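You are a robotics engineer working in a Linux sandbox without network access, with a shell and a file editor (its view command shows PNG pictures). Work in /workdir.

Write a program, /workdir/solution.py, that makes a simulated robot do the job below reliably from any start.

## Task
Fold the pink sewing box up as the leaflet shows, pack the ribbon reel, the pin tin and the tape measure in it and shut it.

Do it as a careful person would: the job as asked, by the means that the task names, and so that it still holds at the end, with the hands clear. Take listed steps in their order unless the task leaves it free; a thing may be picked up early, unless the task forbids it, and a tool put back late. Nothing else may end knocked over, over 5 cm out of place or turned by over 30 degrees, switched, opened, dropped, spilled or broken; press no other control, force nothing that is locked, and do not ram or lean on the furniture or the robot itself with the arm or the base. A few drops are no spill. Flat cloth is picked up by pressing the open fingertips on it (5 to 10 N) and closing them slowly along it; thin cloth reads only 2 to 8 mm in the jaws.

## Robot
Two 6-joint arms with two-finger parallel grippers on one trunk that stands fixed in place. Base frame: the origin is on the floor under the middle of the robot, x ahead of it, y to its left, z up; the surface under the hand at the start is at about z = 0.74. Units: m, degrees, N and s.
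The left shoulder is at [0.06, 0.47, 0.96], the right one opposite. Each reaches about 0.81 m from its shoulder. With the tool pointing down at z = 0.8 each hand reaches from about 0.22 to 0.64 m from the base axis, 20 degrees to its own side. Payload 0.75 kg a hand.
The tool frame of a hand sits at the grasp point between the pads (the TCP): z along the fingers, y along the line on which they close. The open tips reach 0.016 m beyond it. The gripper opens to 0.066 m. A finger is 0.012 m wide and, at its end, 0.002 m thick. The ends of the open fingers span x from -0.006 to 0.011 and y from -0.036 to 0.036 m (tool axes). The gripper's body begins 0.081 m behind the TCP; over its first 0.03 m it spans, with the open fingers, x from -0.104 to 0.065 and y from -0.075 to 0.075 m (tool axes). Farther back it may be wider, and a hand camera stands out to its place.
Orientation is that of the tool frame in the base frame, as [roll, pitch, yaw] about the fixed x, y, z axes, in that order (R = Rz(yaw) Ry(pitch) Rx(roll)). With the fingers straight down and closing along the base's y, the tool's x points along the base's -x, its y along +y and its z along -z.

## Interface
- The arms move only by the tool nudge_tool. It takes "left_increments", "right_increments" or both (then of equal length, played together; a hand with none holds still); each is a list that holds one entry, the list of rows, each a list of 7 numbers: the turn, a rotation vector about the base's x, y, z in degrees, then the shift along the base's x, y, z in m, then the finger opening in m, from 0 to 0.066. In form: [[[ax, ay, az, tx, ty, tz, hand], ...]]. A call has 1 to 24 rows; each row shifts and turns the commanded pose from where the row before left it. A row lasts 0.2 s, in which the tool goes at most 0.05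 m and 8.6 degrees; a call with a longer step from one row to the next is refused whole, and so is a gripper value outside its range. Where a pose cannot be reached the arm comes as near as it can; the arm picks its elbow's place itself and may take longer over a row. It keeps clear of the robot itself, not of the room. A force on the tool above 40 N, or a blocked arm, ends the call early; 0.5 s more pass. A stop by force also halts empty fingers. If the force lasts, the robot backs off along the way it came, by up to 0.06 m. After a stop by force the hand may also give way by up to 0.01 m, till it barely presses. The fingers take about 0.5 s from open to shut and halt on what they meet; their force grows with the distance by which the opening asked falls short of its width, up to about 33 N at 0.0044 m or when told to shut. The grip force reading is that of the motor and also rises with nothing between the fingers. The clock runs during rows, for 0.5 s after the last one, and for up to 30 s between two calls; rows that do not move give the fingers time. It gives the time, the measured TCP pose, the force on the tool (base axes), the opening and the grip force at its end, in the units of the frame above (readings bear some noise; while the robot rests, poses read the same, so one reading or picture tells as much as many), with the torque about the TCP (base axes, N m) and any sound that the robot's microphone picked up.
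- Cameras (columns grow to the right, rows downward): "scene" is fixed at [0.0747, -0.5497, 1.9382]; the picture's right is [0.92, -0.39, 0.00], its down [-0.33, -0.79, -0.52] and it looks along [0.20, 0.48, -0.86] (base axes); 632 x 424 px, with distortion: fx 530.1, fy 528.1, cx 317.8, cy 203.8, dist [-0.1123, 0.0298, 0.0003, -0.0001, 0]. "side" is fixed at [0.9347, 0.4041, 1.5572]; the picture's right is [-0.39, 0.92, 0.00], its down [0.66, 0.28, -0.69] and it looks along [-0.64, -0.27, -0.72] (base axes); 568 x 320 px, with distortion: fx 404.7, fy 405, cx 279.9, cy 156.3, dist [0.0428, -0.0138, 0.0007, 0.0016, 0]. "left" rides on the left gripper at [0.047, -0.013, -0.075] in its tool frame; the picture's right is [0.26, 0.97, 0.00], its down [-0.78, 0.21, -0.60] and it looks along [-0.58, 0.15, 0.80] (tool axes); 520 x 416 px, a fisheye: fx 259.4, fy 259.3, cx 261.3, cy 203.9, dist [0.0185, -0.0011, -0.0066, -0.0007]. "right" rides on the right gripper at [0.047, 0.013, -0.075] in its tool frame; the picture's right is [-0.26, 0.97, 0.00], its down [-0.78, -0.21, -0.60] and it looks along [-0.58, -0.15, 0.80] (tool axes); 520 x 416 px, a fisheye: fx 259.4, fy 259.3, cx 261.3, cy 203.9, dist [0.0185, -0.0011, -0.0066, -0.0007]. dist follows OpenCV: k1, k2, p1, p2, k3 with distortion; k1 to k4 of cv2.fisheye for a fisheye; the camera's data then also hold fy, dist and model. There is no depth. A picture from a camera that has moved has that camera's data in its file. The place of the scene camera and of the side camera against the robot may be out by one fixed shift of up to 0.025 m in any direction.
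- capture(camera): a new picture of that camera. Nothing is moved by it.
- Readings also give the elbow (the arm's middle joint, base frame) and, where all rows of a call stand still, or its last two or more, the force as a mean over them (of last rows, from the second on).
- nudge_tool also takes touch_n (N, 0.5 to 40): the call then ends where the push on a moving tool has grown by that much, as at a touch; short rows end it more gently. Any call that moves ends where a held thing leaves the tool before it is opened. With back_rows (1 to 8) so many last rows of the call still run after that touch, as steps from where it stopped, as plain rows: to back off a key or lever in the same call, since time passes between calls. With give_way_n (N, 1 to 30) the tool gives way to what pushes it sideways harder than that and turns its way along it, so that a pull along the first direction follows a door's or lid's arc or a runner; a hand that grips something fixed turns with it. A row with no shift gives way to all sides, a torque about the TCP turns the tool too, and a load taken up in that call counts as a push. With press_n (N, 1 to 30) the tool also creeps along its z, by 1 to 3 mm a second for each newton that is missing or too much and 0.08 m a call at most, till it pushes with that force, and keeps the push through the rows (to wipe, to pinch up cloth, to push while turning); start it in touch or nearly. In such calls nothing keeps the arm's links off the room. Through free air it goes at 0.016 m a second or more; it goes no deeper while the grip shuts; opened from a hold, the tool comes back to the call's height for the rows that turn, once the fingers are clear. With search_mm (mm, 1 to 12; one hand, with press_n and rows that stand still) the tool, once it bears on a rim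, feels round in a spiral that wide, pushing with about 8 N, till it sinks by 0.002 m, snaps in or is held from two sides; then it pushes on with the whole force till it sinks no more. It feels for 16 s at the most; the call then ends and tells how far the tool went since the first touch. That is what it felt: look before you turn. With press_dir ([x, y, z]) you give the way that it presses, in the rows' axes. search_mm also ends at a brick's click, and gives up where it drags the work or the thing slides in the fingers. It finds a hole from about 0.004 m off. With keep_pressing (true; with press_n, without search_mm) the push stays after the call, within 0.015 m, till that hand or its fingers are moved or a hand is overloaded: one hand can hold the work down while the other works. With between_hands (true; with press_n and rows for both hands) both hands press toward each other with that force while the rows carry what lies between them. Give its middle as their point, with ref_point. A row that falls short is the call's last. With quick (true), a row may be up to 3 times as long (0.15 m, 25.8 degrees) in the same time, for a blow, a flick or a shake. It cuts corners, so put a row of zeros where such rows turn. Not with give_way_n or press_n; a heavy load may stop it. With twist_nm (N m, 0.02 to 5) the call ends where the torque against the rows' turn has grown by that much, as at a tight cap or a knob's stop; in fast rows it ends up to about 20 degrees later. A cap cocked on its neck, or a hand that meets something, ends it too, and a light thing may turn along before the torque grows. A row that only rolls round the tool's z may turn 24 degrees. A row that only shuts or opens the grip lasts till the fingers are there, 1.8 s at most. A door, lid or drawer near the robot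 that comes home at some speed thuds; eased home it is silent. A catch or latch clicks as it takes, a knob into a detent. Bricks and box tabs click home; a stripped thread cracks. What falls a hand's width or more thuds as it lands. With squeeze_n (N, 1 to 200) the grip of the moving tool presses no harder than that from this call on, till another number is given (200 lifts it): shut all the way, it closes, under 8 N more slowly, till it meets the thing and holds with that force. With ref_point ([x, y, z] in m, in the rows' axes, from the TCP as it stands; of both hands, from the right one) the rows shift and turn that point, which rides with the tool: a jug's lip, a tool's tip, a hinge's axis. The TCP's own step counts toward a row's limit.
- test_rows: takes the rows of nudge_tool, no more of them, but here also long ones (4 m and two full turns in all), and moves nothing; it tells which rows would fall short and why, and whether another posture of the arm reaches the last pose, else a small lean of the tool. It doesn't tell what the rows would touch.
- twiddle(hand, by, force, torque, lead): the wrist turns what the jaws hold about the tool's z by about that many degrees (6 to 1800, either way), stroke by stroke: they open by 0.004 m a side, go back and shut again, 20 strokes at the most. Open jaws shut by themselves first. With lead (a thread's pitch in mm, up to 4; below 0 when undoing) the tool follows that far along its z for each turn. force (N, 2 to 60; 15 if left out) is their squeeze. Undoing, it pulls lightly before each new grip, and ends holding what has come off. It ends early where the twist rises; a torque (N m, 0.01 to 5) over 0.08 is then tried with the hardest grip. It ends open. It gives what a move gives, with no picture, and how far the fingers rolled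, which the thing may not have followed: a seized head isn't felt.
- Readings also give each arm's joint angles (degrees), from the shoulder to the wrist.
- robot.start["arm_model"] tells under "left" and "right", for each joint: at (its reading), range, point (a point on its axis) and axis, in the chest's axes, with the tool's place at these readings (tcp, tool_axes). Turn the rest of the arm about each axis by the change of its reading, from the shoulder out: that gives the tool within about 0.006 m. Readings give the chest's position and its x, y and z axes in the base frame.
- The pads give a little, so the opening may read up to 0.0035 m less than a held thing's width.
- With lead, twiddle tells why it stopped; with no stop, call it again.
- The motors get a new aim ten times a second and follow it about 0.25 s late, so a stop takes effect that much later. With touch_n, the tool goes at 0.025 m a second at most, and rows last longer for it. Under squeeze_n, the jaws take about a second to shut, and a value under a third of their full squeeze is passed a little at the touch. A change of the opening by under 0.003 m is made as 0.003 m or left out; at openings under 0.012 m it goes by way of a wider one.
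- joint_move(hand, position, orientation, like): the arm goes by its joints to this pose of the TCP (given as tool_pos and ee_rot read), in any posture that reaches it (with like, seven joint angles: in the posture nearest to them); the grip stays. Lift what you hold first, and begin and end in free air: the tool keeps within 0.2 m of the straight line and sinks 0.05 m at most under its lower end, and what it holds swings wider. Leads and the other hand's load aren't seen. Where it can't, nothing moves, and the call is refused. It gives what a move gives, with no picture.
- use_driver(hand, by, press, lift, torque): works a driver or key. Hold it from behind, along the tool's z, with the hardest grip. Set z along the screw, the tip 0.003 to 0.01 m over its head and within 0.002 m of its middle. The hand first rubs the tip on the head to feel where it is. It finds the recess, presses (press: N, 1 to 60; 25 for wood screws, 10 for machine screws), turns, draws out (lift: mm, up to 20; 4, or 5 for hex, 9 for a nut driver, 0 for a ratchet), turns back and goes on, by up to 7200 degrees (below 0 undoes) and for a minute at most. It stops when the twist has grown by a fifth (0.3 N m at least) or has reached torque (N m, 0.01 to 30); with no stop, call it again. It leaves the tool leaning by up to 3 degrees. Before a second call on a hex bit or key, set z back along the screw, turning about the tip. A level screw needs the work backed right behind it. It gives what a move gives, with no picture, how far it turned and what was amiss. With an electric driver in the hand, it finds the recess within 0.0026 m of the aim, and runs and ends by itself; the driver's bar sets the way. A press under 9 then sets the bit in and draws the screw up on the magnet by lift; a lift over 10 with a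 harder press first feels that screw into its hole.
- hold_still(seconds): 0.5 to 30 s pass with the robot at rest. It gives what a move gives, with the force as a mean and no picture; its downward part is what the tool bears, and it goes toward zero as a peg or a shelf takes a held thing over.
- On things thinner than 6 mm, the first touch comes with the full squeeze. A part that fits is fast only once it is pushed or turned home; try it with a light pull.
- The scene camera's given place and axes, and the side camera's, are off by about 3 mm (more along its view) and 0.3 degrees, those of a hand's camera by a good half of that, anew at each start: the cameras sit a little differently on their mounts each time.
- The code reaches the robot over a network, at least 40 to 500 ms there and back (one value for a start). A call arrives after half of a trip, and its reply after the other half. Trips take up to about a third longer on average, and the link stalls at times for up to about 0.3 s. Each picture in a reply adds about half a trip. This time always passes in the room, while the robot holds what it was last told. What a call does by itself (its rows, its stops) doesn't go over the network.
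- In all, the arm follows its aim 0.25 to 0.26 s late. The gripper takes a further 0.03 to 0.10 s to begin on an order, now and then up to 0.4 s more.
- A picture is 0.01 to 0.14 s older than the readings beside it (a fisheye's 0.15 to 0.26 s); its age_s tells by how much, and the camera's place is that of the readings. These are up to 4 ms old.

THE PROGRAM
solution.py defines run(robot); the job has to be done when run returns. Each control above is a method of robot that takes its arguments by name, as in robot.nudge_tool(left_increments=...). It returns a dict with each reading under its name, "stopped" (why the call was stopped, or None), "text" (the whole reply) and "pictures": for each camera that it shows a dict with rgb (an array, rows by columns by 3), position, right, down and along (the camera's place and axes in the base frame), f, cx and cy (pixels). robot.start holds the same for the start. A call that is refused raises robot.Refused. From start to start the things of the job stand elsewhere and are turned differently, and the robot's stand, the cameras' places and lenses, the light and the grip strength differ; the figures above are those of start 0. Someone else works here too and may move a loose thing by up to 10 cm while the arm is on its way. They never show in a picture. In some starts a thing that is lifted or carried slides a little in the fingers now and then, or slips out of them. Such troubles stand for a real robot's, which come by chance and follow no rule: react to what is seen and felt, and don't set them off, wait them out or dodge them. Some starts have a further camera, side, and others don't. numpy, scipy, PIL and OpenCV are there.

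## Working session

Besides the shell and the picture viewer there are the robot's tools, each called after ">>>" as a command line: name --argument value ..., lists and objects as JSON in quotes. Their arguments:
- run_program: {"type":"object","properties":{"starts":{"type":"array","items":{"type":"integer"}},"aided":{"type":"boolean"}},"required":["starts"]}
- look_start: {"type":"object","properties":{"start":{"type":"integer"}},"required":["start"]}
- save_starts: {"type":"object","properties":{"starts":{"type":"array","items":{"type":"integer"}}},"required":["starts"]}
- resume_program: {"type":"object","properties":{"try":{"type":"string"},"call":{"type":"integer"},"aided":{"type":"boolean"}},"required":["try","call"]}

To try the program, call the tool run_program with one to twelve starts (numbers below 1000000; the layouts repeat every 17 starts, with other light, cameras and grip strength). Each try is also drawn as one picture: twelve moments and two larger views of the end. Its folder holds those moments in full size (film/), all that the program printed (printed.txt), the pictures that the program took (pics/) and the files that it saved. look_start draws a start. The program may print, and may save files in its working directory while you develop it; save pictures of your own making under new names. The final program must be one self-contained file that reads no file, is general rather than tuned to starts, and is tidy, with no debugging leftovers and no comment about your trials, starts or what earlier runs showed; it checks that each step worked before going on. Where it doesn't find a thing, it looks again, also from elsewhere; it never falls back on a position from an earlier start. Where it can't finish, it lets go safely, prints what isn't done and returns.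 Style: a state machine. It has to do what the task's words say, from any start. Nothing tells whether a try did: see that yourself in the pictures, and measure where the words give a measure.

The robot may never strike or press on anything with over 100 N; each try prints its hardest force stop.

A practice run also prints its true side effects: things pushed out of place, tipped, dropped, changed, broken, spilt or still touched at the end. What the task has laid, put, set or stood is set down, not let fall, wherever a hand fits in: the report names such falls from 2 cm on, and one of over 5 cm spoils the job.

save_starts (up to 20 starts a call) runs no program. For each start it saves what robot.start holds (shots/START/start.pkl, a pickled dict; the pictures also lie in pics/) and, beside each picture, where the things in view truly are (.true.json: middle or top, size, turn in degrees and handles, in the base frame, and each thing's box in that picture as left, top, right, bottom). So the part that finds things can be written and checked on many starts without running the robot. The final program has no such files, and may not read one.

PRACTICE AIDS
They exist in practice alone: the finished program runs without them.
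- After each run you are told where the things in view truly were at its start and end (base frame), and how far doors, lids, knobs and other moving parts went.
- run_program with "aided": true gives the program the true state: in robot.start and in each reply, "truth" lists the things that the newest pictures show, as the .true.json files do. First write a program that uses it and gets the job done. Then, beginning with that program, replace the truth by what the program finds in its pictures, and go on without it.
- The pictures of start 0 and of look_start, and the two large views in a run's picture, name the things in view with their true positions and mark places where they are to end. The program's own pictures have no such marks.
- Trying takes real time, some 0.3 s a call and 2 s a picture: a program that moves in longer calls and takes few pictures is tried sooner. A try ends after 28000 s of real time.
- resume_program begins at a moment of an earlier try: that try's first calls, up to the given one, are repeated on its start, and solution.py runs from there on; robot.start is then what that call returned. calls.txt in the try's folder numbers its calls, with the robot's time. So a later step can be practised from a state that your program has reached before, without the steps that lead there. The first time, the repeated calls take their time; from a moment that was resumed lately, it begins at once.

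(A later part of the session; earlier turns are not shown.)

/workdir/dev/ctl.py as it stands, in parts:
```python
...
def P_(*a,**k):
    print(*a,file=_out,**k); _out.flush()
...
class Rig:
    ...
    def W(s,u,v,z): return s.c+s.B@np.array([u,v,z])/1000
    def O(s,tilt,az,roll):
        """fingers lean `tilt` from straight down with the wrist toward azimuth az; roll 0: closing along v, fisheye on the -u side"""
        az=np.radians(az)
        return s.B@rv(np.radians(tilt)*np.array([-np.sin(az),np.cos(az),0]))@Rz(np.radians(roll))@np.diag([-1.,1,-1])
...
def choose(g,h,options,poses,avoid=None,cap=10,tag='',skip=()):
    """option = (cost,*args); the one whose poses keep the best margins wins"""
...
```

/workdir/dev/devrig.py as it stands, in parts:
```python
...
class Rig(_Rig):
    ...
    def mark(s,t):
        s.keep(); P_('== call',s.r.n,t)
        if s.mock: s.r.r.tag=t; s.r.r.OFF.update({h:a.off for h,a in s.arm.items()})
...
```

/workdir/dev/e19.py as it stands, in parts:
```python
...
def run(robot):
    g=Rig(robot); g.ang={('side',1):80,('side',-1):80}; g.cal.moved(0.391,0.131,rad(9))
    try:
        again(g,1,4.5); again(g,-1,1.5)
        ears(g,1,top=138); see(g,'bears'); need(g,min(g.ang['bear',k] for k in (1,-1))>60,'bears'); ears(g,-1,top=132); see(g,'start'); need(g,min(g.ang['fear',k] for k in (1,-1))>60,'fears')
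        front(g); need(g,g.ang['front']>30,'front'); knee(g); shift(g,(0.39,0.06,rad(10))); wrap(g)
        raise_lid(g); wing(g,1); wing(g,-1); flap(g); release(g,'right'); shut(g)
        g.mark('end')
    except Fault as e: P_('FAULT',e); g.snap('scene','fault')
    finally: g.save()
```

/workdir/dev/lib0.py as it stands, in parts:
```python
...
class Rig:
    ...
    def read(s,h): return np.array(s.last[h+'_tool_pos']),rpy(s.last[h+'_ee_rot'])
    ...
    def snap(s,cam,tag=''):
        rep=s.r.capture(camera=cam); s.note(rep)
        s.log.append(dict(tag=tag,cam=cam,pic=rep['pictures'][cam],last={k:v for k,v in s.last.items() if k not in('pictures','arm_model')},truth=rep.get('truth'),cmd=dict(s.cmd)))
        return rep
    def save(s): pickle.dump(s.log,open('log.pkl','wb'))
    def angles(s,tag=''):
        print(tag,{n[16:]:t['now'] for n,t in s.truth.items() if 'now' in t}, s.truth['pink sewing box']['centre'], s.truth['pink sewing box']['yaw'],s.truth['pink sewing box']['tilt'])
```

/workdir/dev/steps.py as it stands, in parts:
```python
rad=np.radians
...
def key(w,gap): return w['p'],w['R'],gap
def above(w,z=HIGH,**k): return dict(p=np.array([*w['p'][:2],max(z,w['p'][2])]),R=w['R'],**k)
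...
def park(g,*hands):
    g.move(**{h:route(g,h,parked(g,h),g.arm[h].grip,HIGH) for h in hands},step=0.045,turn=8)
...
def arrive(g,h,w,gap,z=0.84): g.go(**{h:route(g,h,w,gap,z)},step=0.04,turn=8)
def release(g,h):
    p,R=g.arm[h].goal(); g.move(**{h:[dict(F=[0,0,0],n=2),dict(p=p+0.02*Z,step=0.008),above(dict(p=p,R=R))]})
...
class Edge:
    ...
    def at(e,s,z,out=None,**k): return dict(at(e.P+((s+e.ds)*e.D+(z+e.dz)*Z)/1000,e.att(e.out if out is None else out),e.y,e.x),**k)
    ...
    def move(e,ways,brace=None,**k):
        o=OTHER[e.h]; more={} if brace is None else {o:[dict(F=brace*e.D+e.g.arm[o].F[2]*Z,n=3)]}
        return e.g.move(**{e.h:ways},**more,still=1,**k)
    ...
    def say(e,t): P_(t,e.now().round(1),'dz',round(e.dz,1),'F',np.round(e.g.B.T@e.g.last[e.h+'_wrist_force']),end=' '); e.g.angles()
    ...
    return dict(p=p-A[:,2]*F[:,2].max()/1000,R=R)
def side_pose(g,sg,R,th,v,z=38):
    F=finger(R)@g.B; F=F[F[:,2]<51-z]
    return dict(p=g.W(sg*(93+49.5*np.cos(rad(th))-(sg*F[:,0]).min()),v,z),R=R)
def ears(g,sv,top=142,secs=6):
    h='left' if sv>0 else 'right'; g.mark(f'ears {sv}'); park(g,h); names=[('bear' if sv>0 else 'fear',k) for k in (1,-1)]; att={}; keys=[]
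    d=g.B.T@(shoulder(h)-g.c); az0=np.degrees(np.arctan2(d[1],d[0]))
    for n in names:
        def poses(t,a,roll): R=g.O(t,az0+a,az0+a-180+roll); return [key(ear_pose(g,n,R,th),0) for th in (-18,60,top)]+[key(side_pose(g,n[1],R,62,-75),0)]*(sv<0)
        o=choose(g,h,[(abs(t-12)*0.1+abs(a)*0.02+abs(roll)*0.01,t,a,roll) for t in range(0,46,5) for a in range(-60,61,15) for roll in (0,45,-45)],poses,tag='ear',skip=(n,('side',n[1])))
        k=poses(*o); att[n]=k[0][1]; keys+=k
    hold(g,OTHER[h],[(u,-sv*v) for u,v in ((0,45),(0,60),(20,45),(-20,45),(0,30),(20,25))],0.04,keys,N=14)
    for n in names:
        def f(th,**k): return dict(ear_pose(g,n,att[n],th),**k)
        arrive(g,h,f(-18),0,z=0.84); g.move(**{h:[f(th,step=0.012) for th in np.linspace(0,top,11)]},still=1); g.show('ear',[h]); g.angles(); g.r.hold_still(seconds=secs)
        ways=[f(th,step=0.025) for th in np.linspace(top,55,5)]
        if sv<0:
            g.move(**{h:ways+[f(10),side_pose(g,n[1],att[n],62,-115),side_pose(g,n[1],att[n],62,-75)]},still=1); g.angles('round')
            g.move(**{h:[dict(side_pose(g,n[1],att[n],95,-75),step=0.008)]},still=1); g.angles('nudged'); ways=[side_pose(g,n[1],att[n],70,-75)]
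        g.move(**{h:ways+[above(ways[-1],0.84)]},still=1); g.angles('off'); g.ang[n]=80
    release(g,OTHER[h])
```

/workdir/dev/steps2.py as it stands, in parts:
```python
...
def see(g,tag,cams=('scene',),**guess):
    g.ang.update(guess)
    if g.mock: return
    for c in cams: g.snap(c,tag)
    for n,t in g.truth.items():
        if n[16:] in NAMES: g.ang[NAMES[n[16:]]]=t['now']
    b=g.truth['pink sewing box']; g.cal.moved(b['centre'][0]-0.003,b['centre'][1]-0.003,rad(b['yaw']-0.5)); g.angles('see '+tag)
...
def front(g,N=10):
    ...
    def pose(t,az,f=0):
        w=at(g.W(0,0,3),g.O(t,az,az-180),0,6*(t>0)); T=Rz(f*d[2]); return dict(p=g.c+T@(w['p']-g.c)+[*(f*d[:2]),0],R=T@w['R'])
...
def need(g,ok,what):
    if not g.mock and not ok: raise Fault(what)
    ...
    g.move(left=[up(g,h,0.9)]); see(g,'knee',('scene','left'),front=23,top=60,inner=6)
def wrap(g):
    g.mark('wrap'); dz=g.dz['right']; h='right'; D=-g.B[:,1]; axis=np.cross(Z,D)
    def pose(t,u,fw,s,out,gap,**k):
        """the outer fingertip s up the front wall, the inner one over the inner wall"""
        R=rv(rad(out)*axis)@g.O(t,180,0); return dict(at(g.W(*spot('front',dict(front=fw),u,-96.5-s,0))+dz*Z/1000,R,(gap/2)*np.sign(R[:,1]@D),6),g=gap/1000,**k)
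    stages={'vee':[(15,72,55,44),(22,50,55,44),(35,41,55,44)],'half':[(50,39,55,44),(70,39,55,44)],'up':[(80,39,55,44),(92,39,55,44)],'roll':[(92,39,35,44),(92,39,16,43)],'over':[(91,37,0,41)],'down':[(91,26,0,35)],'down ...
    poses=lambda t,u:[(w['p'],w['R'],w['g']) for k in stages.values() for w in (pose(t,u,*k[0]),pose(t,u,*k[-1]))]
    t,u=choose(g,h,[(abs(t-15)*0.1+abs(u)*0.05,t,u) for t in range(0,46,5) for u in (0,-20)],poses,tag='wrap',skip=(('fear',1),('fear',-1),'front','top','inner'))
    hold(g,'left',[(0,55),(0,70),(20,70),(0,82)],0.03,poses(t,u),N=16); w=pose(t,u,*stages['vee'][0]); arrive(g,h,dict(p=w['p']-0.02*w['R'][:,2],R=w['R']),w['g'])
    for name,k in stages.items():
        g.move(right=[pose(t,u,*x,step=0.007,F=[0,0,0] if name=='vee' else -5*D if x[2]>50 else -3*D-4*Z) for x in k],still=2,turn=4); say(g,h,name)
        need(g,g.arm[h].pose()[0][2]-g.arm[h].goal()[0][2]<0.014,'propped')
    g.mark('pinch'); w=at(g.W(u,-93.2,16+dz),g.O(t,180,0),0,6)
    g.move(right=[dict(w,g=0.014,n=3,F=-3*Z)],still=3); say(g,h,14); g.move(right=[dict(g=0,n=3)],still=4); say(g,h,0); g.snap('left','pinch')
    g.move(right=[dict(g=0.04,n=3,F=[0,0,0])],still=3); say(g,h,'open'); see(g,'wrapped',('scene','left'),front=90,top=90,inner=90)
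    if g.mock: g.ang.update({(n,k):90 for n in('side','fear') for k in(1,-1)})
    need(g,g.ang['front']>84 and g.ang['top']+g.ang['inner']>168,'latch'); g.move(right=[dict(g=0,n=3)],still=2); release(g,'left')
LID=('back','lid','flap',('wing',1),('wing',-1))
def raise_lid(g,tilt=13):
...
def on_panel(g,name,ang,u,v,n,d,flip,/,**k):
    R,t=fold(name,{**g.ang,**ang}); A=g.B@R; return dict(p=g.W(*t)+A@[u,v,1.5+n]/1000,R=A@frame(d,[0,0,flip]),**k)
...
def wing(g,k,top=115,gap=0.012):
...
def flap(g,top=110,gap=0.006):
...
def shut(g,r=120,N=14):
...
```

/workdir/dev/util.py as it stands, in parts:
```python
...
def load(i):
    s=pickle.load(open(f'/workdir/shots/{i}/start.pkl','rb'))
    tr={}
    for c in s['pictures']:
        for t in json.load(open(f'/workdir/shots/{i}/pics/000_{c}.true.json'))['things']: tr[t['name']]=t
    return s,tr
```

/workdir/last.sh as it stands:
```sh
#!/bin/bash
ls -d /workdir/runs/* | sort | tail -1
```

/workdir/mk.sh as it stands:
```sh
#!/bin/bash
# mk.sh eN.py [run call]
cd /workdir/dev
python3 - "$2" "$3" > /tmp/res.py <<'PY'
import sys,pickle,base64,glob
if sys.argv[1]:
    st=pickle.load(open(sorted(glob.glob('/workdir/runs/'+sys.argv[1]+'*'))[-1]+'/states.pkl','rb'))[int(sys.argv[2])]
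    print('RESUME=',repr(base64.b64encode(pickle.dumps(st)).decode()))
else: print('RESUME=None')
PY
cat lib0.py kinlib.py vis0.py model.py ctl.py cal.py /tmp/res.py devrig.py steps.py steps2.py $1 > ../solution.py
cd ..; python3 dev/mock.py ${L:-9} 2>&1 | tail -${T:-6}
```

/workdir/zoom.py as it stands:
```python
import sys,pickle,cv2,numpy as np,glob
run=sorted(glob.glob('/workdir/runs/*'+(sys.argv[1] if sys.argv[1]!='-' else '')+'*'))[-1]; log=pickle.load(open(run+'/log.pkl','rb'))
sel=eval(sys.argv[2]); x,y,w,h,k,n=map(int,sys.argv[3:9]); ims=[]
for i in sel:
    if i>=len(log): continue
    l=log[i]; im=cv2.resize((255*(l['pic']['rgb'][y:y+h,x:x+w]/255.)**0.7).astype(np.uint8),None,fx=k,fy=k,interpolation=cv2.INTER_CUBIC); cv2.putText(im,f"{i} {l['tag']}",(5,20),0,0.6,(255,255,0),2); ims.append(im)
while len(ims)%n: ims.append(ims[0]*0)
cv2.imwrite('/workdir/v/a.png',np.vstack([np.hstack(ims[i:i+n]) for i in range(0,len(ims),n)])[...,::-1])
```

```bash
cd /workdir/dev; sed -i 's/\]\*(sv<0)/]*(sv>0)/; s/        if sv<0:/        if sv>0:/' steps.py
python3 - <<'EOF'
s=open('e19.py').read()
a=s.index("        ears(g,1,top=138)"); b=s.index("        front(g)")
s=s[:a]+"        ears(g,-1,top=132); see(g,'fears'); need(g,min(g.ang['fear',k] for k in (1,-1))>60,'fears'); ears(g,1,top=138); see(g,'start'); need(g,min(g.ang['bear',k] for k in (1,-1))>60,'bears')\n"+s[b:]
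open('e19.py','w').write(s)
EOF
cd ..; L=15 T=40 ./mk.sh e19.py 025 106; grep choose /tmp/mock/out.txt
```

```text
46 ears 1 {'hands': 3, 'LIMIT left': array([41., 66., 33., -0., 67.,  1.])}
47 ears 1 {'hands': 2}
48 ears 1 {'hands': 8}
51 ears 1 {'hands': 10}
52 ears 1 {'hands': 2}
53 ears 1 {'hands': 7}
54 ears 1 {'hands': 1}
55 front {'hands': 2}
[(5, 'sing', 'ear'), (-2, 'hand', 'hold'), (3, 'hand', 'hold')]
start 15 calls 156 time 623.8
  choose edge left [141  20  16  20   1] 10 ok
  choose hold right [-25.  -50.   36.  -82.8] 10 ok
  choose edge right [-141  -20   16   24    1] 10 ok
  choose hold left [ 25.   50.   36.  110.3] 10 ok
  choose ear right [40  0 45] 5 sing
  choose ear right [10  0  0] 10 ok
  choose hold left [  0.   60.   18.  140.3] 10 ok
  choose ear left [15  0  0] 10 ok
  choose ear left [ 10 -15   0] 10 ok
  choose hold right [  0.  -45.   48.  -97.8] -2 hand
  choose edge right [   0.  -200.5   24.    16.    -1. ] 10 ok
  choose hold left [  0.   60.   18.  140.3] 10 box
  choose knee left [10.  25.   1.  -1.2] 10 ok
  choose shift left [  0.  125.2] 10 ok
  choose wrap right [15  0] 10 ok
  choose hold left [  0.   70.   24.  133.8] 3 hand
  choose edge left [  0.  370.5  28.   20.    1. ] 10 ok
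  choose hold right [  20.    55.    36.  -116.9] 10 reach
  choose wing left [18 -1] 10 ok
  choose vee left [20 -1] 10 ok
  choose wing left [12 -1] 10 ok
  choose vee left [ 8 -1] 10 ok
  choose flap left [ 0 -1 25] 10 ok
  choose vee left [-1] 10 ok
  choose push left [ 20  25 110] 10 ok
  choose stop right [ 0 36  0] 10 ok
```

```bash
cd /workdir/dev; python3 - <<'EOF'
s=open('steps.py').read()
a=s.index("def side_pose"); b=s.index("def ears(")
s=s[:a]+s[b:]
s=s.replace("+[key(side_pose(g,n[1],R,62,-75),0)]*(sv>0)","")
a=s.index("        if sv>0:\n"); b=s.index("        g.move(**{h:ways+[above(")
s=s[:a]+s[b:]
s+='''def square(g,sg,top=96):
    g.mark(f'square {sg}'); h='left'; n=('side',sg)
    def grip(v,t,flip,th,back=0,**k):
        d=np.array([-sg*np.cos(rad(t)),-np.sin(rad(t)),0]); return on_panel(g,n,{n:th},sg*116-back*d[0],v-back*d[1],0,d,flip,**k)
    o=choose(g,h,[(abs(t-15)*0.1+abs(v)*0.02,v,t,f) for v in (0,-30,30) for t in range(0,36,5) for f in (1,-1)],lambda *o:[key(grip(*o,th),0.035) for th in (82,top)],tag='square',skip=(n,))
    arrive(g,h,grip(*o,82,40),0.035); g.move(left=[grip(*o,82,step=0.012),dict(g=0,n=3)],still=2); say(g,h,'pinched')
    g.move(left=[grip(*o,top,F=-4*Z,n=3)],still=3); say(g,h,'twisted'); g.move(left=[grip(*o,88,F=[0,0,0]),dict(g=0.035,n=3),grip(*o,88,40)],still=1); g.angles('off')
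'''
open('steps.py','w').write(s)
s=open('e19.py').read()
a=s.index("        ears(g,-1,top=132)"); b=s.index("        front(g)")
s=s[:a]+"""        ears(g,1,top=138); see(g,'bears'); need(g,min(g.ang['bear',k] for k in (1,-1))>60,'bears'); ears(g,-1,top=132); park(g,'right'); see(g,'start'); need(g,min(g.ang['fear',k] for k in (1,-1))>60,'fears')
        for sg in (1,-1):
            if g.ang['side',sg]<83: square(g,sg)
        see(g,'squared')
"""+s[b:]
open('e19.py','w').write(s)
EOF
cd ..; L=15 T=40 ./mk.sh e19.py 025 106; grep choose /tmp/mock/out.txt | grep -v "10 ok"
```

```text
[(5, 'sing', 'ear'), (3, 'hand', 'hold')]
start 15 calls 162 time 635.8
  choose ear right [40  0 45] 5 sing
  choose hold left [  0.   60.   18.  140.3] 10 box
  choose hold left [  0.   60.   18.  140.3] 10 box
  choose hold left [  0.   70.   24.  133.8] 3 hand
  choose hold right [  20.    55.    36.  -116.9] 10 reach
```

>>> resume_program --try "025_start15" --call 106 --aided true

```text
start 15: the program ran to its end; ended at 510 s after 127 calls; force stops 0; side effects: sewing box is still touched; sewing box roll is still touched; sewing box inner is still touched; picture: runs/030_start15/film.png
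truly, at the start (base frame, m): pink sewing box middle [0.404, 0.082, 0.741], turned -2.0 degrees; ribbon reel middle [0.492, -0.251, 0.753], turned -86.0 degrees; pink sewing box inside top [0.404, 0.084, 0.743], turned -2.0 degrees; pin tin middle [0.409, -0.272, 0.753], turned -72.0 degrees; tape measure middle [0.328, -0.295, 0.753], turned -66.0 degrees; pink sewing box left side middle [0.287, 0.086, 0.741], turned to 0.0 degrees (shut 90.0, open 0.0); notions tray middle [0.409, -0.272, 0.744], turned -76.0 degrees; pink sewing box left front ear middle [0.283, -0.037, 0.741], turned to -0.0 degrees (shut 90.0, open 0.0); pink sewing box front wall middle [0.399, -0.039, 0.741], turned to -0.0 degrees (shut 90.0, open 0.0); pink sewing box wall top middle [0.399, -0.067, 0.741], turned to -0.0 degrees (shut 90.0, open 0.0); pink sewing box left back ear middle [0.292, 0.206, 0.741], turned to 0.0 degrees (shut 90.0, open 0.0); pink sewing box inner wall middle [0.398, -0.095, 0.741], turned to 0.0 degrees (shut 90.0, open 0.0); pink sewing box back wall middle [0.408, 0.203, 0.741], turned to -0.0 degrees (shut 90.0, open 0.0); pink sewing box right side middle [0.52, 0.078, 0.741], turned to 0.0 degrees (shut 90.0, open 0.0); pink sewing box right front ear middle [0.515, -0.044, 0.741], turned to -0.0 degrees (shut 90.0, open 0.0); black test lead middle [0.717, -0.45, 0.758]
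truly, at the end (base frame, m): pink sewing box middle [0.395, 0.068, 0.741], turned 8.0 degrees; ribbon reel middle [0.492, -0.251, 0.753], turned -86.0 degrees; pink sewing box inside top [0.395, 0.069, 0.743], turned 8.0 degrees; pin tin middle [0.409, -0.272, 0.753], turned -72.0 degrees; tape measure middle [0.328, -0.295, 0.753], turned -66.0 degrees; pink sewing box inner wall middle [0.405, 0.003, 0.793], turned to 23.5 degrees (shut 90.0, open 0.0); pink sewing box wall top middle [0.408, -0.024, 0.792], turned to 65.4 degrees (shut 90.0, open 0.0); pink sewing box front wall middle [0.409, -0.027, 0.766], turned to 91.6 degrees (shut 90.0, open 0.0); pink sewing box back wall middle [0.378, 0.188, 0.741], turned to 0.0 degrees (shut 90.0, open 0.0); pink sewing box left back ear middle [0.315, 0.156, 0.768], turned to 78.5 degrees (shut 90.0, open 0.0); pink sewing box right front ear middle [0.472, -0.007, 0.768], turned to 107.3 degrees (shut 90.0, open 0.0); pink sewing box right back ear middle [0.448, 0.18, 0.768], turned to 67.1 degrees (shut 90.0, open 0.0); pink sewing box left front ear middle [0.342, -0.025, 0.768], turned to 107.4 degrees (shut 90.0, open 0.0); pink sewing box left side middle [0.303, 0.054, 0.766], turned to 85.0 degrees (shut 90.0, open 0.0); pink sewing box right side middle [0.488, 0.081, 0.766], turned to 85.0 degrees (shut 90.0, open 0.0); pink sewing box lid middle [0.362, 0.302, 0.741], turned to -0.0 degrees (shut 90.0, open 0.0)
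truly, parts that move: pink sewing box left side turns from 90 (shut) to 0 (open) degrees: 0 at the start, 0 to 143.9 on the way, 85 at the end; pink sewing box left front ear turns from 90 (shut) to 0 (open) degrees: -0 at the start, -21.7 to 139.3 on the way, 107.4 at the end; pink sewing box front wall turns from 90 (shut) to 0 (open) degrees: -0 at the start, -0.1 to 92.7 on the way, 91.6 at the end; pink sewing box wall top turns from 90 (shut) to 0 (open) degrees: -0 at the start, -0 to 92.1 on the way, 65.4 at the end; pink sewing box left back ear turns from 90 (shut) to 0 (open) degrees: 0 at the start, -21.6 to 134.7 on the way, 78.5 at the end; pink sewing box inner wall turns from 90 (shut) to 0 (open) degrees: 0 at the start, 0 to 32.3 on the way, 23.5 at the end; pink sewing box back wall turns from 90 (shut) to 0 (open) degrees: -0 at the start, -0.1 to -0 on the way, 0 at the end; pink sewing box right side turns from 90 (shut) to 0 (open) degrees: 0 at the start, 0 to 146.7 on the way, 85 at the end
```

```bash
cd /workdir; cat $(./last.sh)/out.txt | grep -v choose | sed "s/'llw': 1.[0-9], 'rlw': 1.[0-9], //; s/'//g; s/  */ /g" | cut -c1-230
```

```text
== call 106 again 1
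hold t=233.0 r p [-24.3 -44.7 7.9] err [1.4 0.5 0.5] [-0.1 -0.2 0.1] F [ 6.7 7. 13.2] q [ 51 59 58 43 45 -79] o 0.0396
135 [-74.1 29.9] dz 4.5 F [16. -8. -2.] {ls: 80.4, lfe: -0.9, lbe: -0.9, rs: 135.0, rfe: -1.3, rbe: -1.3} [0.393, 0.136, 0.741] 10.0 0
144 [-76. 28.1] dz 4.5 F [19. -8. -0.] {ls: 80.4, lfe: -0.9, lbe: -0.9, rs: 138.4, rfe: -7.4, rbe: -7.4} [0.393, 0.136, 0.741] 10.0 0
 see over {ls: 80.4, lfe: -0.9, lbe: -0.9, rs: 138.4, rfe: -7.4, rbe: -7.4} [0.393, 0.136, 0.741] 10.0 0
147 [-76.4 28. ] dz 4.5 F [18. -8. -0.] {ls: 80.4, lfe: -0.9, lbe: -0.9, rs: 139.0, rfe: -9.3, rbe: -9.3} [0.393, 0.136, 0.741] 10.0 0
 see over {ls: 80.4, lfe: -0.9, lbe: -0.9, rs: 139.0, rfe: -9.3, rbe: -9.3} [0.393, 0.136, 0.741] 10.0 0
150 [-78.3 25.4] dz 4.5 F [ 6. 1. 12.] {ls: 80.4, lfe: -0.9, lbe: -0.9, rs: 144.0, rfe: -20.2, rbe: -20.1} [0.393, 0.136, 0.741] 10.0 0
 see over {ls: 80.4, lfe: -0.9, lbe: -0.9, rs: 144.0, rfe: -20.2, rbe: -20.1} [0.393, 0.136, 0.741] 10.0 0
 held {ls: 80.4, lfe: -0.9, lbe: -0.9, rs: 146.7, rfe: -27.9, rbe: -27.9} [0.393, 0.136, 0.741] 10.0 0
off [-23.1 118.8] dz 4.5 F [-1. -1. -6.] {ls: 80.4, lfe: -0.9, lbe: -0.9, rs: 87.3, rfe: -12.6, rbe: -12.6} [0.393, 0.136, 0.741] 10.0 0
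 see again {ls: 80.4, lfe: -0.9, lbe: -0.9, rs: 87.3, rfe: -12.6, rbe: -12.6} [0.393, 0.136, 0.742] 10.0 0
== call 123 again -1
hold t=268.8 l p [28.8 43.3 11.1] err [ 2.2 -2.2 0.8] [-0.1 -0.2 -0.2] F [ 0.9 -1.7 13.3] q [ 31 30 122 106 18 -127] o 0.04
135 [-76.9 30.2] dz 1.5 F [-12. -11. 6.] {ls: 133.4, lfe: -0.9, lbe: -0.9, rs: 87.2, rfe: -12.6, rbe: -12.6} [0.395, 0.133, 0.741] 10.0 0
144 [-80.4 26.9] dz 1.5 F [-15. -15. 10.] {ls: 140.2, lfe: -10.9, lbe: -10.9, rs: 87.2, rfe: -12.6, rbe: -12.6} [0.395, 0.133, 0.741] 10.0 0
 see over {ls: 140.2, lfe: -10.9, lbe: -10.9, rs: 87.2, rfe: -12.6, rbe: -12.6} [0.395, 0.133, 0.741] 10.0 0
147 [-80.6 26.5] dz 1.5 F [-13. -12. 10.] {ls: 140.9, lfe: -13.2, lbe: -13.2, rs: 87.2, rfe: -12.6, rbe: -12.6} [0.395, 0.133, 0.741] 10.0 0
 see over {ls: 140.9, lfe: -13.2, lbe: -13.2, rs: 87.2, rfe: -12.6, rbe: -12.6} [0.395, 0.133, 0.741] 10.0 0
150 [-81.8 24.7] dz 1.5 F [-14. -14. 12.] {ls: 143.4, lfe: -19.3, lbe: -19.3, rs: 87.2, rfe: -12.6, rbe: -12.6} [0.395, 0.133, 0.741] 10.0 0
 see over {ls: 143.4, lfe: -19.3, lbe: -19.3, rs: 87.2, rfe: -12.6, rbe: -12.6} [0.395, 0.133, 0.741] 10.0 0
 held {ls: 143.9, lfe: -21.7, lbe: -21.6, rs: 87.2, rfe: -12.6, rbe: -12.6} [0.395, 0.133, 0.741] 10.0 0
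off [-22.5 120.9] dz 1.5 F [-0. -0. -7.] {ls: 85.7, lfe: -8.6, lbe: -8.6, rs: 87.2, rfe: -12.6, rbe: -12.6} [0.395, 0.133, 0.741] 10.0 0
 see again {ls: 85.7, lfe: -8.6, lbe: -8.6, rs: 87.2, rfe: -12.6, rbe: -12.6} [0.395, 0.134, 0.742] 10.0 0
== call 141 ears 1
hold t=303.2 r p [ 2. -54.9 8.7] err [1.4 0.7 0.3] [ 0.2 0. -0.2] F [ 6.3 6.1 12. ] q [ 49 56 69 56 30 -82] o 0.0398
ear t=309.7 l p [63. 75. 35.8] err [4.9 4.2 2.7] [ 0.3 -0.2 0.3] F [-6.7 12. 5.8] q [ 32 30 102 3 39 -11] o 0.0
 {ls: 85.6, lfe: -8.6, fw: 1.0, lbe: -8.6, rs: 92.3, rfe: -12.6, rbe: 114.9} [0.397, 0.125, 0.741] 9.0 0
 off {ls: 85.6, lfe: -8.6, fw: 1.0, lbe: -8.6, rs: 87.5, rfe: -12.6, rbe: 67.6} [0.397, 0.125, 0.741] 9.0 0
ear t=324.2 l p [-59.7 70.3 33.9] err [ 0.3 0.5 -0.1] [0.2 0.1 0. ] F [-2.3 7. 5. ] q [ 46 21 121 -1 30 6] o 0.0
 {ls: 87.4, lfe: -8.6, fw: 1.0, lbe: 134.1, rs: 87.5, rfe: -12.6, rbe: 67.6} [0.397, 0.125, 0.741] 9.0 0
 off {ls: 85.1, lfe: -8.6, fw: 1.0, lbe: 78.9, rs: 87.5, rfe: -12.6, rbe: 67.6} [0.397, 0.125, 0.741] 9.0 0
 see bears {ls: 85.1, lfe: -8.6, fw: 1.0, lbe: 78.9, rs: 87.5, rfe: -12.6, rbe: 67.6} [0.397, 0.126, 0.742] 9.0 0
== call 155 ears -1
hold t=345.6 l p [ 5.9 53.7 8.7] err [ 1.5 -2.7 1. ] [-0.5 -0.4 -0.3] F [ 0.8 -0.5 17.7] q [ 42 29 114 -11 20 26] o 0.0396
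ear t=353.1 r p [ 60.6 -72. 32.3] err [ 1.4 -1.2 -0.6] [-0.1 -0.4 -0.2] F [-13.5 -13. 3.4] q [ 51 54 64 13 25 -63] o 0.0
 {ls: 85.1, lfe: -8.6, lbe: 78.9, rs: 81.6, rfe: 129.6, rbe: 67.6} [0.399, 0.124, 0.741] 9.0 0
 off {ls: 85.1, lfe: -8.6, lbe: 78.9, rs: 81.6, rfe: 76.1, rbe: 67.6} [0.399, 0.124, 0.741] 9.0 0
ear t=369.4 r p [-55.2 -77. 35.9] err [ 2.6 -3.2 1.4] [-0.3 -0.3 -0.1] F [-10.2 -16.5 2.4] q [60 51 61 2 55 0] o 0.0
 {ls: 92.0, lfe: 138.9, lbe: 78.9, rs: 81.6, rfe: 76.1, rbe: 67.5} [0.401, 0.127, 0.741] 10.0 0
 off {ls: 82.3, lfe: 81.9, lbe: 78.9, rs: 81.6, rfe: 76.1, rbe: 67.5} [0.401, 0.127, 0.741] 10.0 0
 see start {ls: 82.3, lfe: 81.9, lbe: 78.9, rs: 81.6, rfe: 76.1, rbe: 67.5} [0.401, 0.127, 0.741] 10.0 0
== call 172 square 1
pinched [97. -2.2 27.8] err [ 2.1 -2.2 2. ] 0.002 29.9 [-9. 7. 4.] {ls: 82.3, lfe: 81.9, lbe: 78.9, rs: 82.1, rfe: 76.1, rbe: 67.5} [0.401, 0.127, 0.742] 10.0 0
twisted [89.8 0.6 27.8] err [0.8 0.6 1.9] 0.0022 29.6 [12. -9. -1.] {ls: 82.3, lfe: 81.9, lbe: 78.9, rs: 92.1, rfe: 76.1, rbe: 67.5} [0.397, 0.128, 0.742] 10.0 0
 off {ls: 82.3, lfe: 81.8, lbe: 78.9, rs: 87.8, rfe: 76.1, rbe: 67.5} [0.397, 0.127, 0.742] 10.0 0
== call 176 square -1
pinched [-94.1 0.3 25.3] err [ 0.8 0.3 -0.5] 0.002 30.3 [-3. 9. 3.] {ls: 82.3, lfe: 81.8, lbe: 78.9, rs: 87.6, rfe: 76.1, rbe: 67.4} [0.398, 0.127, 0.742] 10.0 0
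twisted [-91.8 -0.3 25.5] err [-2.8 -0.3 -0.4] 0.0023 29.8 [-7. 8. 7.] {ls: 92.0, lfe: 81.8, lbe: 78.9, rs: 87.6, rfe: 76.1, rbe: 67.4} [0.398, 0.127, 0.741] 10.0 0
 off {ls: 86.2, lfe: 81.8, lbe: 78.9, rs: 87.6, rfe: 76.1, rbe: 67.4} [0.399, 0.128, 0.742] 10.0 0
 see squared {ls: 86.2, lfe: 81.8, lbe: 78.9, rs: 87.6, rfe: 76.1, rbe: 67.4} [0.399, 0.128, 0.742] 10.0 0
== call 182 front
hold t=417.5 l p [ 5.5 56.1 8.4] err [ 1.2 -0.2 1. ] [-0.3 -0.2 -0. ] F [ 4. -5.7 22.7] q [ 42 29 115 -11 20 26] o 0.0412
down [8.7 0. ] dz 1.2 F [-11. -8. 11.] {ls: 86.1, lfe: 81.8, lbe: 78.9, rs: 87.6, rfe: 76.1, rbe: 67.4} [0.399, 0.127, 0.741] 10.0 0
push [0.1 0.3] dz 1.2 F [ -7. -22. 8.] {ls: 86.1, lfe: 81.8, lbe: 78.9, rs: 87.6, rfe: 76.1, rbe: 67.4} [0.399, 0.127, 0.741] 10.0 0
18 [-17.3 42.3] dz 1.2 F [ 2. -8. -3.] {ls: 86.1, lfe: 81.8, fw: 1.9, wt: 32.6, lbe: 78.8, iw: 16.1, rs: 87.6, rfe: 76.1, rbe: 67.4} [0.399, 0.128, 0.741] 10.0 0
off [9.9 0.3] dz 1.2 F [-1. -2. 5.] {ls: 86.1, lfe: 81.8, wt: 13.7, lbe: 78.8, iw: 3.8, rs: 87.6, rfe: 76.1, rbe: 67.4} [0.399, 0.128, 0.741] 10.0 0
in [-8.9 0.1] dz 1.2 F [-9. -7. 4.] {ls: 86.1, lfe: 81.8, wt: 13.7, lbe: 78.8, iw: 3.8, rs: 87.6, rfe: 76.1, rbe: 67.4} [0.399, 0.128, 0.741] 10.0 0
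35 [-31.8 48.1] dz 1.2 F [-0. -3. -8.] {ls: 86.1, lfe: 81.8, fw: 21.2, wt: 26.3, lbe: 78.8, iw: 10.1, rs: 87.1, rfe: 76.1, rbe: 67.4} [0.399, 0.128, 0.741] 10.0 0
95 [-120.8 90. ] dz 1.2 F [-11. -16. 0.] {ls: 83.4, lfe: 89.4, fw: 88.6, wt: 23.2, lbe: 78.8, iw: 8.9, rs: 80.8, rfe: 90.1, rbe: 67.4} [0.399, 0.128, 0.741] 10.0 0
off [-0.6 59.3] dz 1.2 F [ 9. 9. -6.] {ls: 83.4, lfe: 81.9, fw: 46.1, wt: 14.2, lbe: 78.8, iw: 4.2, rs: 80.8, rfe: 78.3, rbe: 67.4} [0.399, 0.128, 0.741] 10.0 0
 see front {ls: 83.4, lfe: 81.9, fw: 46.0, wt: 14.2, lbe: 78.8, iw: 4.2, rs: 80.8, rfe: 78.2, rbe: 67.4} [0.398, 0.128, 0.742] 10.0 0
== call 202 knee
pinched [ 10.8 -135.2 73.8] err [ 0.8 -2.1 0.9] 0.002 30.6 [-5. 10. 2.] {ls: 83.4, lfe: 81.4, fw: 46.3, wt: 28.5, lbe: 78.5, iw: 14.2, rs: 80.2, rfe: 77.8, rbe: 67.2} [0.398, 0.126, 0.741] 10.0 0
twisted [ 9.3 -127.9 44.9] err [-0.7 -0.6 2.9] 0.002 29.7 [ 5. -13. -0.] {ls: 83.4, lfe: 81.4, fw: 11.3, wt: 92.1, lbe: 78.5, iw: 14.6, rs: 80.0, rfe: 76.1, rbe: 67.1} [0.397, 0.13, 0.742] 9.0 0
 see knee {ls: 83.4, lfe: 81.4, fw: 27.4, wt: 49.7, lbe: 78.5, iw: 5.2, rs: 80.0, rfe: 76.0, rbe: 67.1} [0.401, 0.13, 0.742] 10.0 0
== call 211 shift
 see shift {ls: 83.4, lfe: 81.4, fw: 28.2, wt: 49.4, lbe: 78.5, iw: 5.2, rs: 80.0, rfe: 75.9, rbe: 67.1} [0.394, 0.067, 0.742] 8.0 0
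== call 219 wrap
hold t=489.0 l p [ 4.1 65.9 9.3] err [ 0.1 -0.4 1. ] [-0.3 -0.3 -0.3] F [ 5.2 -8.8 16. ] q [ 48 32 112 -22 15 37] o 0.0296
vee [ 9.6 -122.4 46.2] err [ 3.8 -2.8 2.3] 0.043 0.0 [-1. -4. -6.] {ls: 82.0, lfe: 85.3, fw: 68.8, wt: 53.0, lbe: 78.5, iw: 5.5, rs: 79.1, rfe: 84.3, rbe: 67.1} [0.395, 0.066, 0.741] 8.0 0
half [ 1.9 -95. 58. ] err [-3.9 4.9 0.3] 0.0434 1.4 [-0. -5. -7.] {ls: 82.0, lfe: 87.9, fw: 81.5, wt: 52.7, lbe: 78.5, iw: 5.9, rs: 79.1, rfe: 87.5, rbe: 67.1} [0.395, 0.066, 0.741] 8.0 0
up [ 4.7 -86.6 60.3] err [-1.1 -1.3 -0.4] 0.0437 2.5 [ -9. -17. 6.] {ls: 81.7, lfe: 110.6, fw: 92.7, wt: 45.8, lbe: 78.5, iw: 5.4, rs: 79.6, rfe: 104.5, rbe: 67.1} [0.395, 0.067, 0.741] 8.0 0
roll [ 7.9 -78.3 54. ] err [ 2.1 -1.9 4.8] 0.0426 0.0 [-11. -18. 10.] {ls: 83.3, lfe: 107.0, fw: 91.9, wt: 62.3, lbe: 78.5, iw: 19.7, rs: 83.4, rfe: 107.0, rbe: 67.1} [0.395, 0.067, 0.741] 8.0 0
over [ 10.2 -74.4 55. ] err [ 4.4 2.5 13.7] 0.042 0.0 [-12. -19. 15.] {ls: 84.2, lfe: 106.7, fw: 91.8, wt: 58.4, lbe: 78.5, iw: 32.3, rs: 84.2, rfe: 106.7, rbe: 67.1} [0.395, 0.067, 0.741] 8.0 0
down [ 10.9 -73.7 55.4] err [ 5.1 6.3 25.2] 0.0384 8.6 [-1. -1. 31.] {ls: 84.9, lfe: 107.3, fw: 91.6, wt: 64.8, lbe: 78.5, iw: 24.1, rs: 84.9, rfe: 107.3, rbe: 67.1} [0.395, 0.068, 0.741] 8.0 0
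FAULT propped
```

```bash
cd /workdir/dev; python3 - <<'EOF'
s=open('steps2.py').read()
a=s.index("    stages={'vee'"); b=s.index("    poses=lambda t,u:[(w['p']")
s=s[:a]+"    stages={'vee':[(15,72,55,44),(22,50,55,44),(35,41,55,44)],'up':[(55,39,55,44),(72,39,55,46),(FW,39,52,56)],'roll':[(FW,39,38,46),(FW,39,15,37)],'over':[(FW,37,0,34)],'over2':[(FW+1,32,0,32)],'down':[(FW+2,26,0,28)],'down2':[(90,20,0,21)]}\n"+s[b:]
s=s.replace("def wrap(g):","def wrap(g,FW=86):").replace("F=[0,0,0] if name=='vee' else -5*D if x[2]>50 else -3*D-4*Z","F=[0,0,0] if name=='vee' else -3*D if x[2]>50 else -1*D-6*Z")
open('steps2.py','w').write(s)
EOF
cat > e20.py <<'EOF'
def run(robot):
    g=Rig(robot)
    try:
        wrap(g)
        raise_lid(g); wing(g,1); wing(g,-1); flap(g); release(g,'right'); shut(g)
        g.mark('end')
    except Fault as e: P_('FAULT',e); g.snap('scene','fault')
    finally: g.save()
EOF
cat > ../o.sh <<'EOF'
#!/bin/bash
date; cat ${1:-$(/workdir/last.sh)}/out.txt | grep -v "choose.*10 ok" | sed "s/'llw': 1.[0-9], 'rlw': 1.[0-9], //; s/'//g; s/: / /g; s/  */ /g" | cut -c1-230
EOF
chmod +x ../o.sh; cd ..; L=15 T=40 ./mk.sh e20.py 030 219; grep choose /tmp/mock/out.txt | grep -v "10 ok"
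```

```text
[(6, 'sing', 'hold')]
start 15 calls 77 time 680.1
  choose hold left [  0.   70.   24.  136.7] 6 sing
  choose hold right [   0.    55.    36.  -114.3] 8 box
```

>>> resume_program --try "030_start15" --call 219 --aided true

```text
start 15: the program ran to its end; ended at 517 s after 21 calls; force stops 0; side effects: sewing box is still touched; sewing box inner is still touched; picture: runs/031_start15/film.png
truly, at the start (base frame, m): pink sewing box middle [0.404, 0.082, 0.741], turned -2.0 degrees; ribbon reel middle [0.492, -0.251, 0.753], turned -86.0 degrees; pink sewing box inside top [0.404, 0.084, 0.743], turned -2.0 degrees; pin tin middle [0.409, -0.272, 0.753], turned -72.0 degrees; tape measure middle [0.328, -0.295, 0.753], turned -66.0 degrees; pink sewing box left side middle [0.287, 0.086, 0.741], turned to 0.0 degrees (shut 90.0, open 0.0); notions tray middle [0.409, -0.272, 0.744], turned -76.0 degrees; pink sewing box left front ear middle [0.283, -0.037, 0.741], turned to -0.0 degrees (shut 90.0, open 0.0); pink sewing box front wall middle [0.399, -0.039, 0.741], turned to -0.0 degrees (shut 90.0, open 0.0); pink sewing box wall top middle [0.399, -0.067, 0.741], turned to -0.0 degrees (shut 90.0, open 0.0); pink sewing box left back ear middle [0.292, 0.206, 0.741], turned to 0.0 degrees (shut 90.0, open 0.0); pink sewing box inner wall middle [0.398, -0.095, 0.741], turned to 0.0 degrees (shut 90.0, open 0.0); pink sewing box back wall middle [0.408, 0.203, 0.741], turned to -0.0 degrees (shut 90.0, open 0.0); pink sewing box right side middle [0.52, 0.078, 0.741], turned to 0.0 degrees (shut 90.0, open 0.0); pink sewing box right front ear middle [0.515, -0.044, 0.741], turned to -0.0 degrees (shut 90.0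, open 0.0); black test lead middle [0.717, -0.45, 0.758]
truly, at the end (base frame, m): pink sewing box middle [0.396, 0.068, 0.741], turned 8.0 degrees; ribbon reel middle [0.492, -0.251, 0.753], turned -86.0 degrees; pink sewing box inside top [0.395, 0.069, 0.743], turned 8.0 degrees; pin tin middle [0.409, -0.272, 0.753], turned -72.0 degrees; tape measure middle [0.328, -0.295, 0.753], turned -66.0 degrees; pink sewing box wall top middle [0.41, -0.028, 0.791], turned to 84.1 degrees (shut 90.0, open 0.0); pink sewing box inner wall middle [0.406, -0.006, 0.777], turned to 46.8 degrees (shut 90.0, open 0.0); pink sewing box front wall middle [0.41, -0.03, 0.766], turned to 86.0 degrees (shut 90.0, open 0.0); pink sewing box back wall middle [0.378, 0.188, 0.741], turned to 0.0 degrees (shut 90.0, open 0.0); pink sewing box right front ear middle [0.471, -0.016, 0.766], turned to 89.4 degrees (shut 90.0, open 0.0); pink sewing box left back ear middle [0.317, 0.156, 0.766], turned to 78.5 degrees (shut 90.0, open 0.0); pink sewing box left front ear middle [0.347, -0.034, 0.766], turned to 89.4 degrees (shut 90.0, open 0.0); pink sewing box right back ear middle [0.446, 0.18, 0.766], turned to 67.1 degrees (shut 90.0, open 0.0); pink sewing box left side middle [0.305, 0.054, 0.766], turned to 89.6 degrees (shut 90.0, open 0.0); pink sewing box right side middle [0.486, 0.081, 0.766], turned to 89.7 degrees (shut 90.0, open 0.0); pink sewing box lid middle [0.361, 0.302, 0.741], turned to -0.0 degrees (shut 90.0, open 0.0)
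truly, parts that move: pink sewing box left side turns from 90 (shut) to 0 (open) degrees: 0 at the start, 0 to 143.9 on the way, 89.6 at the end; pink sewing box left front ear turns from 90 (shut) to 0 (open) degrees: -0 at the start, -21.7 to 139.3 on the way, 89.4 at the end; pink sewing box front wall turns from 90 (shut) to 0 (open) degrees: -0 at the start, -0.1 to 90.8 on the way, 86 at the end; pink sewing box wall top turns from 90 (shut) to 0 (open) degrees: -0 at the start, -0 to 98.1 on the way, 84.1 at the end; pink sewing box left back ear turns from 90 (shut) to 0 (open) degrees: 0 at the start, -21.6 to 134.7 on the way, 78.5 at the end; pink sewing box inner wall turns from 90 (shut) to 0 (open) degrees: 0 at the start, 0 to 63.8 on the way, 46.8 at the end; pink sewing box back wall turns from 90 (shut) to 0 (open) degrees: -0 at the start, -0.1 to -0 on the way, 0 at the end; pink sewing box right side turns from 90 (shut) to 0 (open) degrees: 0 at the start, 0 to 146.7 on the way, 89.7 at the end
```

```bash
cd /workdir; ./o.sh
```

```text
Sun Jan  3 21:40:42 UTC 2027
== call 219 wrap
 choose hold left [ 0. 70. 24. 136.7] 6 sing
hold t=489.0 l p [ 5.7 66. 9.2] err [ 1.7 -0.3 0.9] [-0.3 -0.3 -0.2] F [-0.1 -0.8 16.6] q [ 48 32 112 -21 15 36] o 0.0296
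vee [ 9. -122.5 44.4] err [ 3.2 -2.9 0.5] 0.0429 0.0 [-0. -4. -6.] {ls 82.0, lfe 85.4, fw 69.2, wt 55.8, lbe 78.5, iw 5.5, rs 79.1, rfe 84.3, rbe 67.1} [0.395, 0.066, 0.741] 8.0 0
up [ 4.4 -83.6 61. ] err [-1.4 1.1 -3.5] 0.0569 1.7 [ 3. -5. -8.] {ls 82.0, lfe 96.1, fw 90.8, wt 46.3, lbe 78.5, iw 5.5, rs 79.3, rfe 98.7, rbe 67.1} [0.395, 0.066, 0.741] 8.0 0
roll [ 4.7 -85.2 44.1] err [-1.1 -1.9 -3.6] 0.0367 1.7 [-8. -9. 5.] {ls 89.4, lfe 92.3, fw 87.3, wt 89.8, lbe 78.5, iw 13.4, rs 89.1, rfe 89.4, rbe 67.1} [0.395, 0.066, 0.741] 8.0 0
over [ 4.9 -84.4 39.7] err [-0.9 -0.8 -1.3] 0.0333 1.0 [-11. -13. 7.] {ls 90.1, lfe 91.0, fw 89.3, wt 97.7, lbe 78.5, iw 20.9, rs 90.1, rfe 90.3, rbe 67.1} [0.395, 0.066, 0.741] 8.0 0
over2 [ 4.6 -84.1 35.8] err [-1.2 -0.4 -0.3] 0.0331 0.9 [-1. -2. 10.] {ls 90.1, lfe 90.7, fw 89.8, wt 98.0, lbe 78.5, iw 26.6, rs 90.1, rfe 89.7, rbe 67.1} [0.395, 0.066, 0.741] 8.0 0
down [ 5.7 -85.8 30.6] err [-0.1 -0.9 0.5] 0.0285 4.0 [ 0. 0. 12.] {ls 90.1, lfe 90.5, fw 90.3, wt 98.1, lbe 78.5, iw 39.5, rs 90.1, rfe 89.8, rbe 67.1} [0.395, 0.067, 0.741] 8.0 0
 TEXT [stopped in row 3 (right hand) the held thing left the tool; the commanded pose is now the measured one]
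 STOP stopped in row 3 (right hand) the held thing left the tool; the commanded pose is now the measured one
down2 [ 7.5 -89.1 26.5] err [ 1.7 -1.6 2.3] 0.0202 5.8 [-4. -8. 5.] {ls 90.1, lfe 90.0, fw 90.5, wt 98.1, lbe 78.5, iw 58.1, rs 90.1, rfe 90.0, rbe 67.1} [0.395, 0.067, 0.741] 8.0 0
== call 233 pinch
14 [ 7.8 -90.3 27. ] err [2. 2.9 8.2] 0.0186 18.1 [ 9. 12. -4.] {ls 90.1, lfe 89.6, fw 89.2, wt 96.6, lbe 78.5, iw 61.9, rs 90.1, rfe 89.6, rbe 67.1} [0.395, 0.068, 0.741] 8.0 0
0 [ 8.1 -90.6 27.1] err [2.3 2.6 8.3] 0.0179 30.1 [ 7. 9. -4.] {ls 90.0, lfe 89.5, fw 88.8, wt 95.8, lbe 78.5, iw 63.8, rs 90.0, rfe 89.5, rbe 67.1} [0.396, 0.068, 0.742] 8.0 0
open [ 9.9 -87.1 34.1] err [ 4.1 6.1 15.4] 0.0407 0.4 [ 3. 4. -5.] {ls 89.6, lfe 89.4, fw 86.0, wt 84.1, lbe 78.5, iw 46.8, rs 89.7, rfe 89.4, rbe 67.1} [0.396, 0.068, 0.741] 8.0 0
 see wrapped {ls 89.6, lfe 89.4, fw 86.0, wt 84.1, lbe 78.5, iw 46.8, rs 89.7, rfe 89.4, rbe 67.1} [0.396, 0.068, 0.741] 8.0 0
FAULT latch
```

```bash
cd /workdir; python3 - <<'EOF'
import pickle
log=pickle.load(open('runs/031_start15/log.pkl','rb')); print([(i,l['cam'],l['tag']) for i,l in enumerate(log)])
EOF
python3 zoom.py - "[0,2]" 100 40 340 300 2 2; ls runs/031_start15/pics | tail -5
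```

```text
[(0, 'left', 'pinch'), (1, 'scene', 'wrapped'), (2, 'left', 'wrapped'), (3, 'scene', 'fault')]
283_scene.png
284_left.json
284_left.png
285_scene.json
285_scene.png
```

View /workdir/v/a.png

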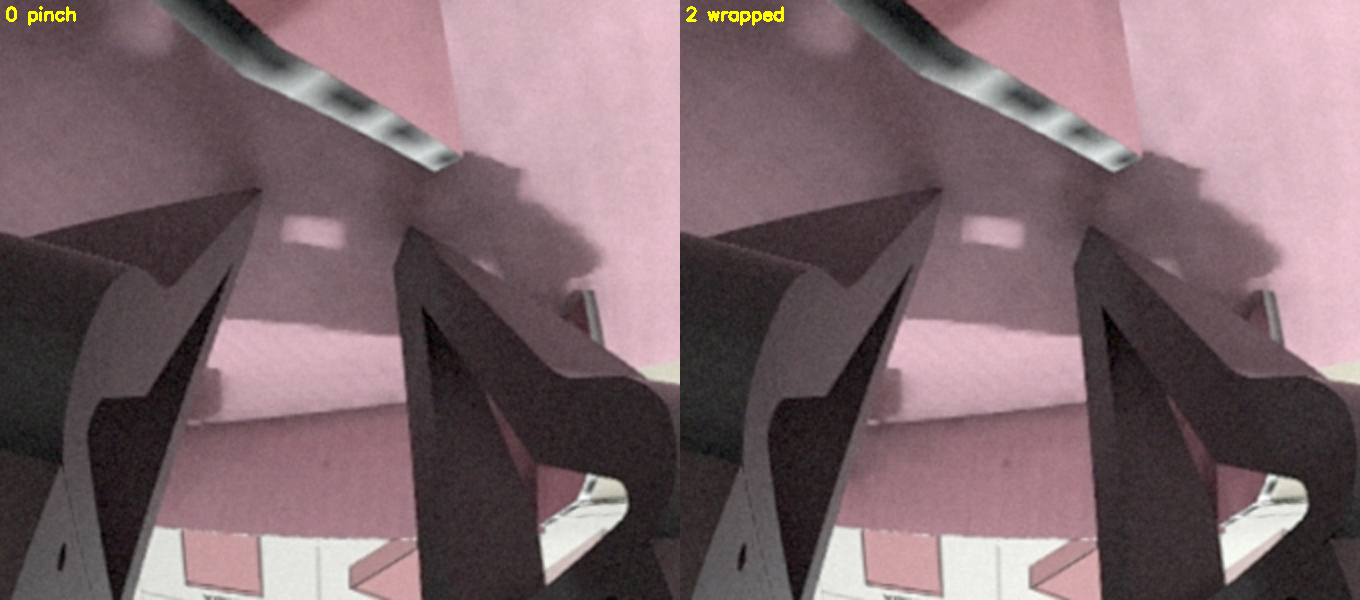

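```bash
cd /workdir/dev; python3 - <<'EOF'
s=open('steps2.py').read()
s=s.replace("'down2':[(90,20,0,21)]}","'down2':[(90,16,0,27)]}")
a=s.index("    g.mark('pinch')"); b=s.index("    g.move(right=[dict(g=0.04,n=3,F=[0,0,0])],still=3)")
s=s[:a]+"""    g.mark('pinch')
    for z,v,F in ((12,-92,-2*Z),(7,-92,-2*Z),(7,-92,8*Z),(7,-93,8*D)):
        g.move(right=[pose(t,u,90,z-1.5,0,29,F=-5*Z,step=0.004)],still=2); say(g,h,'low')
        g.move(right=[dict(at(g.W(u,v,z+dz),g.O(t,180,0),0,6),g=0.008,n=4,F=F),dict(g=0)],still=6); say(g,h,('shut',z))
        if g.last['right_opening']<0.012: break
"""+s[b:]
open('steps2.py','w').write(s)
EOF
cd ..; L=15 T=40 ./mk.sh e20.py 030 219
```

```text
[(6, 'sing', 'hold')]
start 15 calls 77 time 680.7
```

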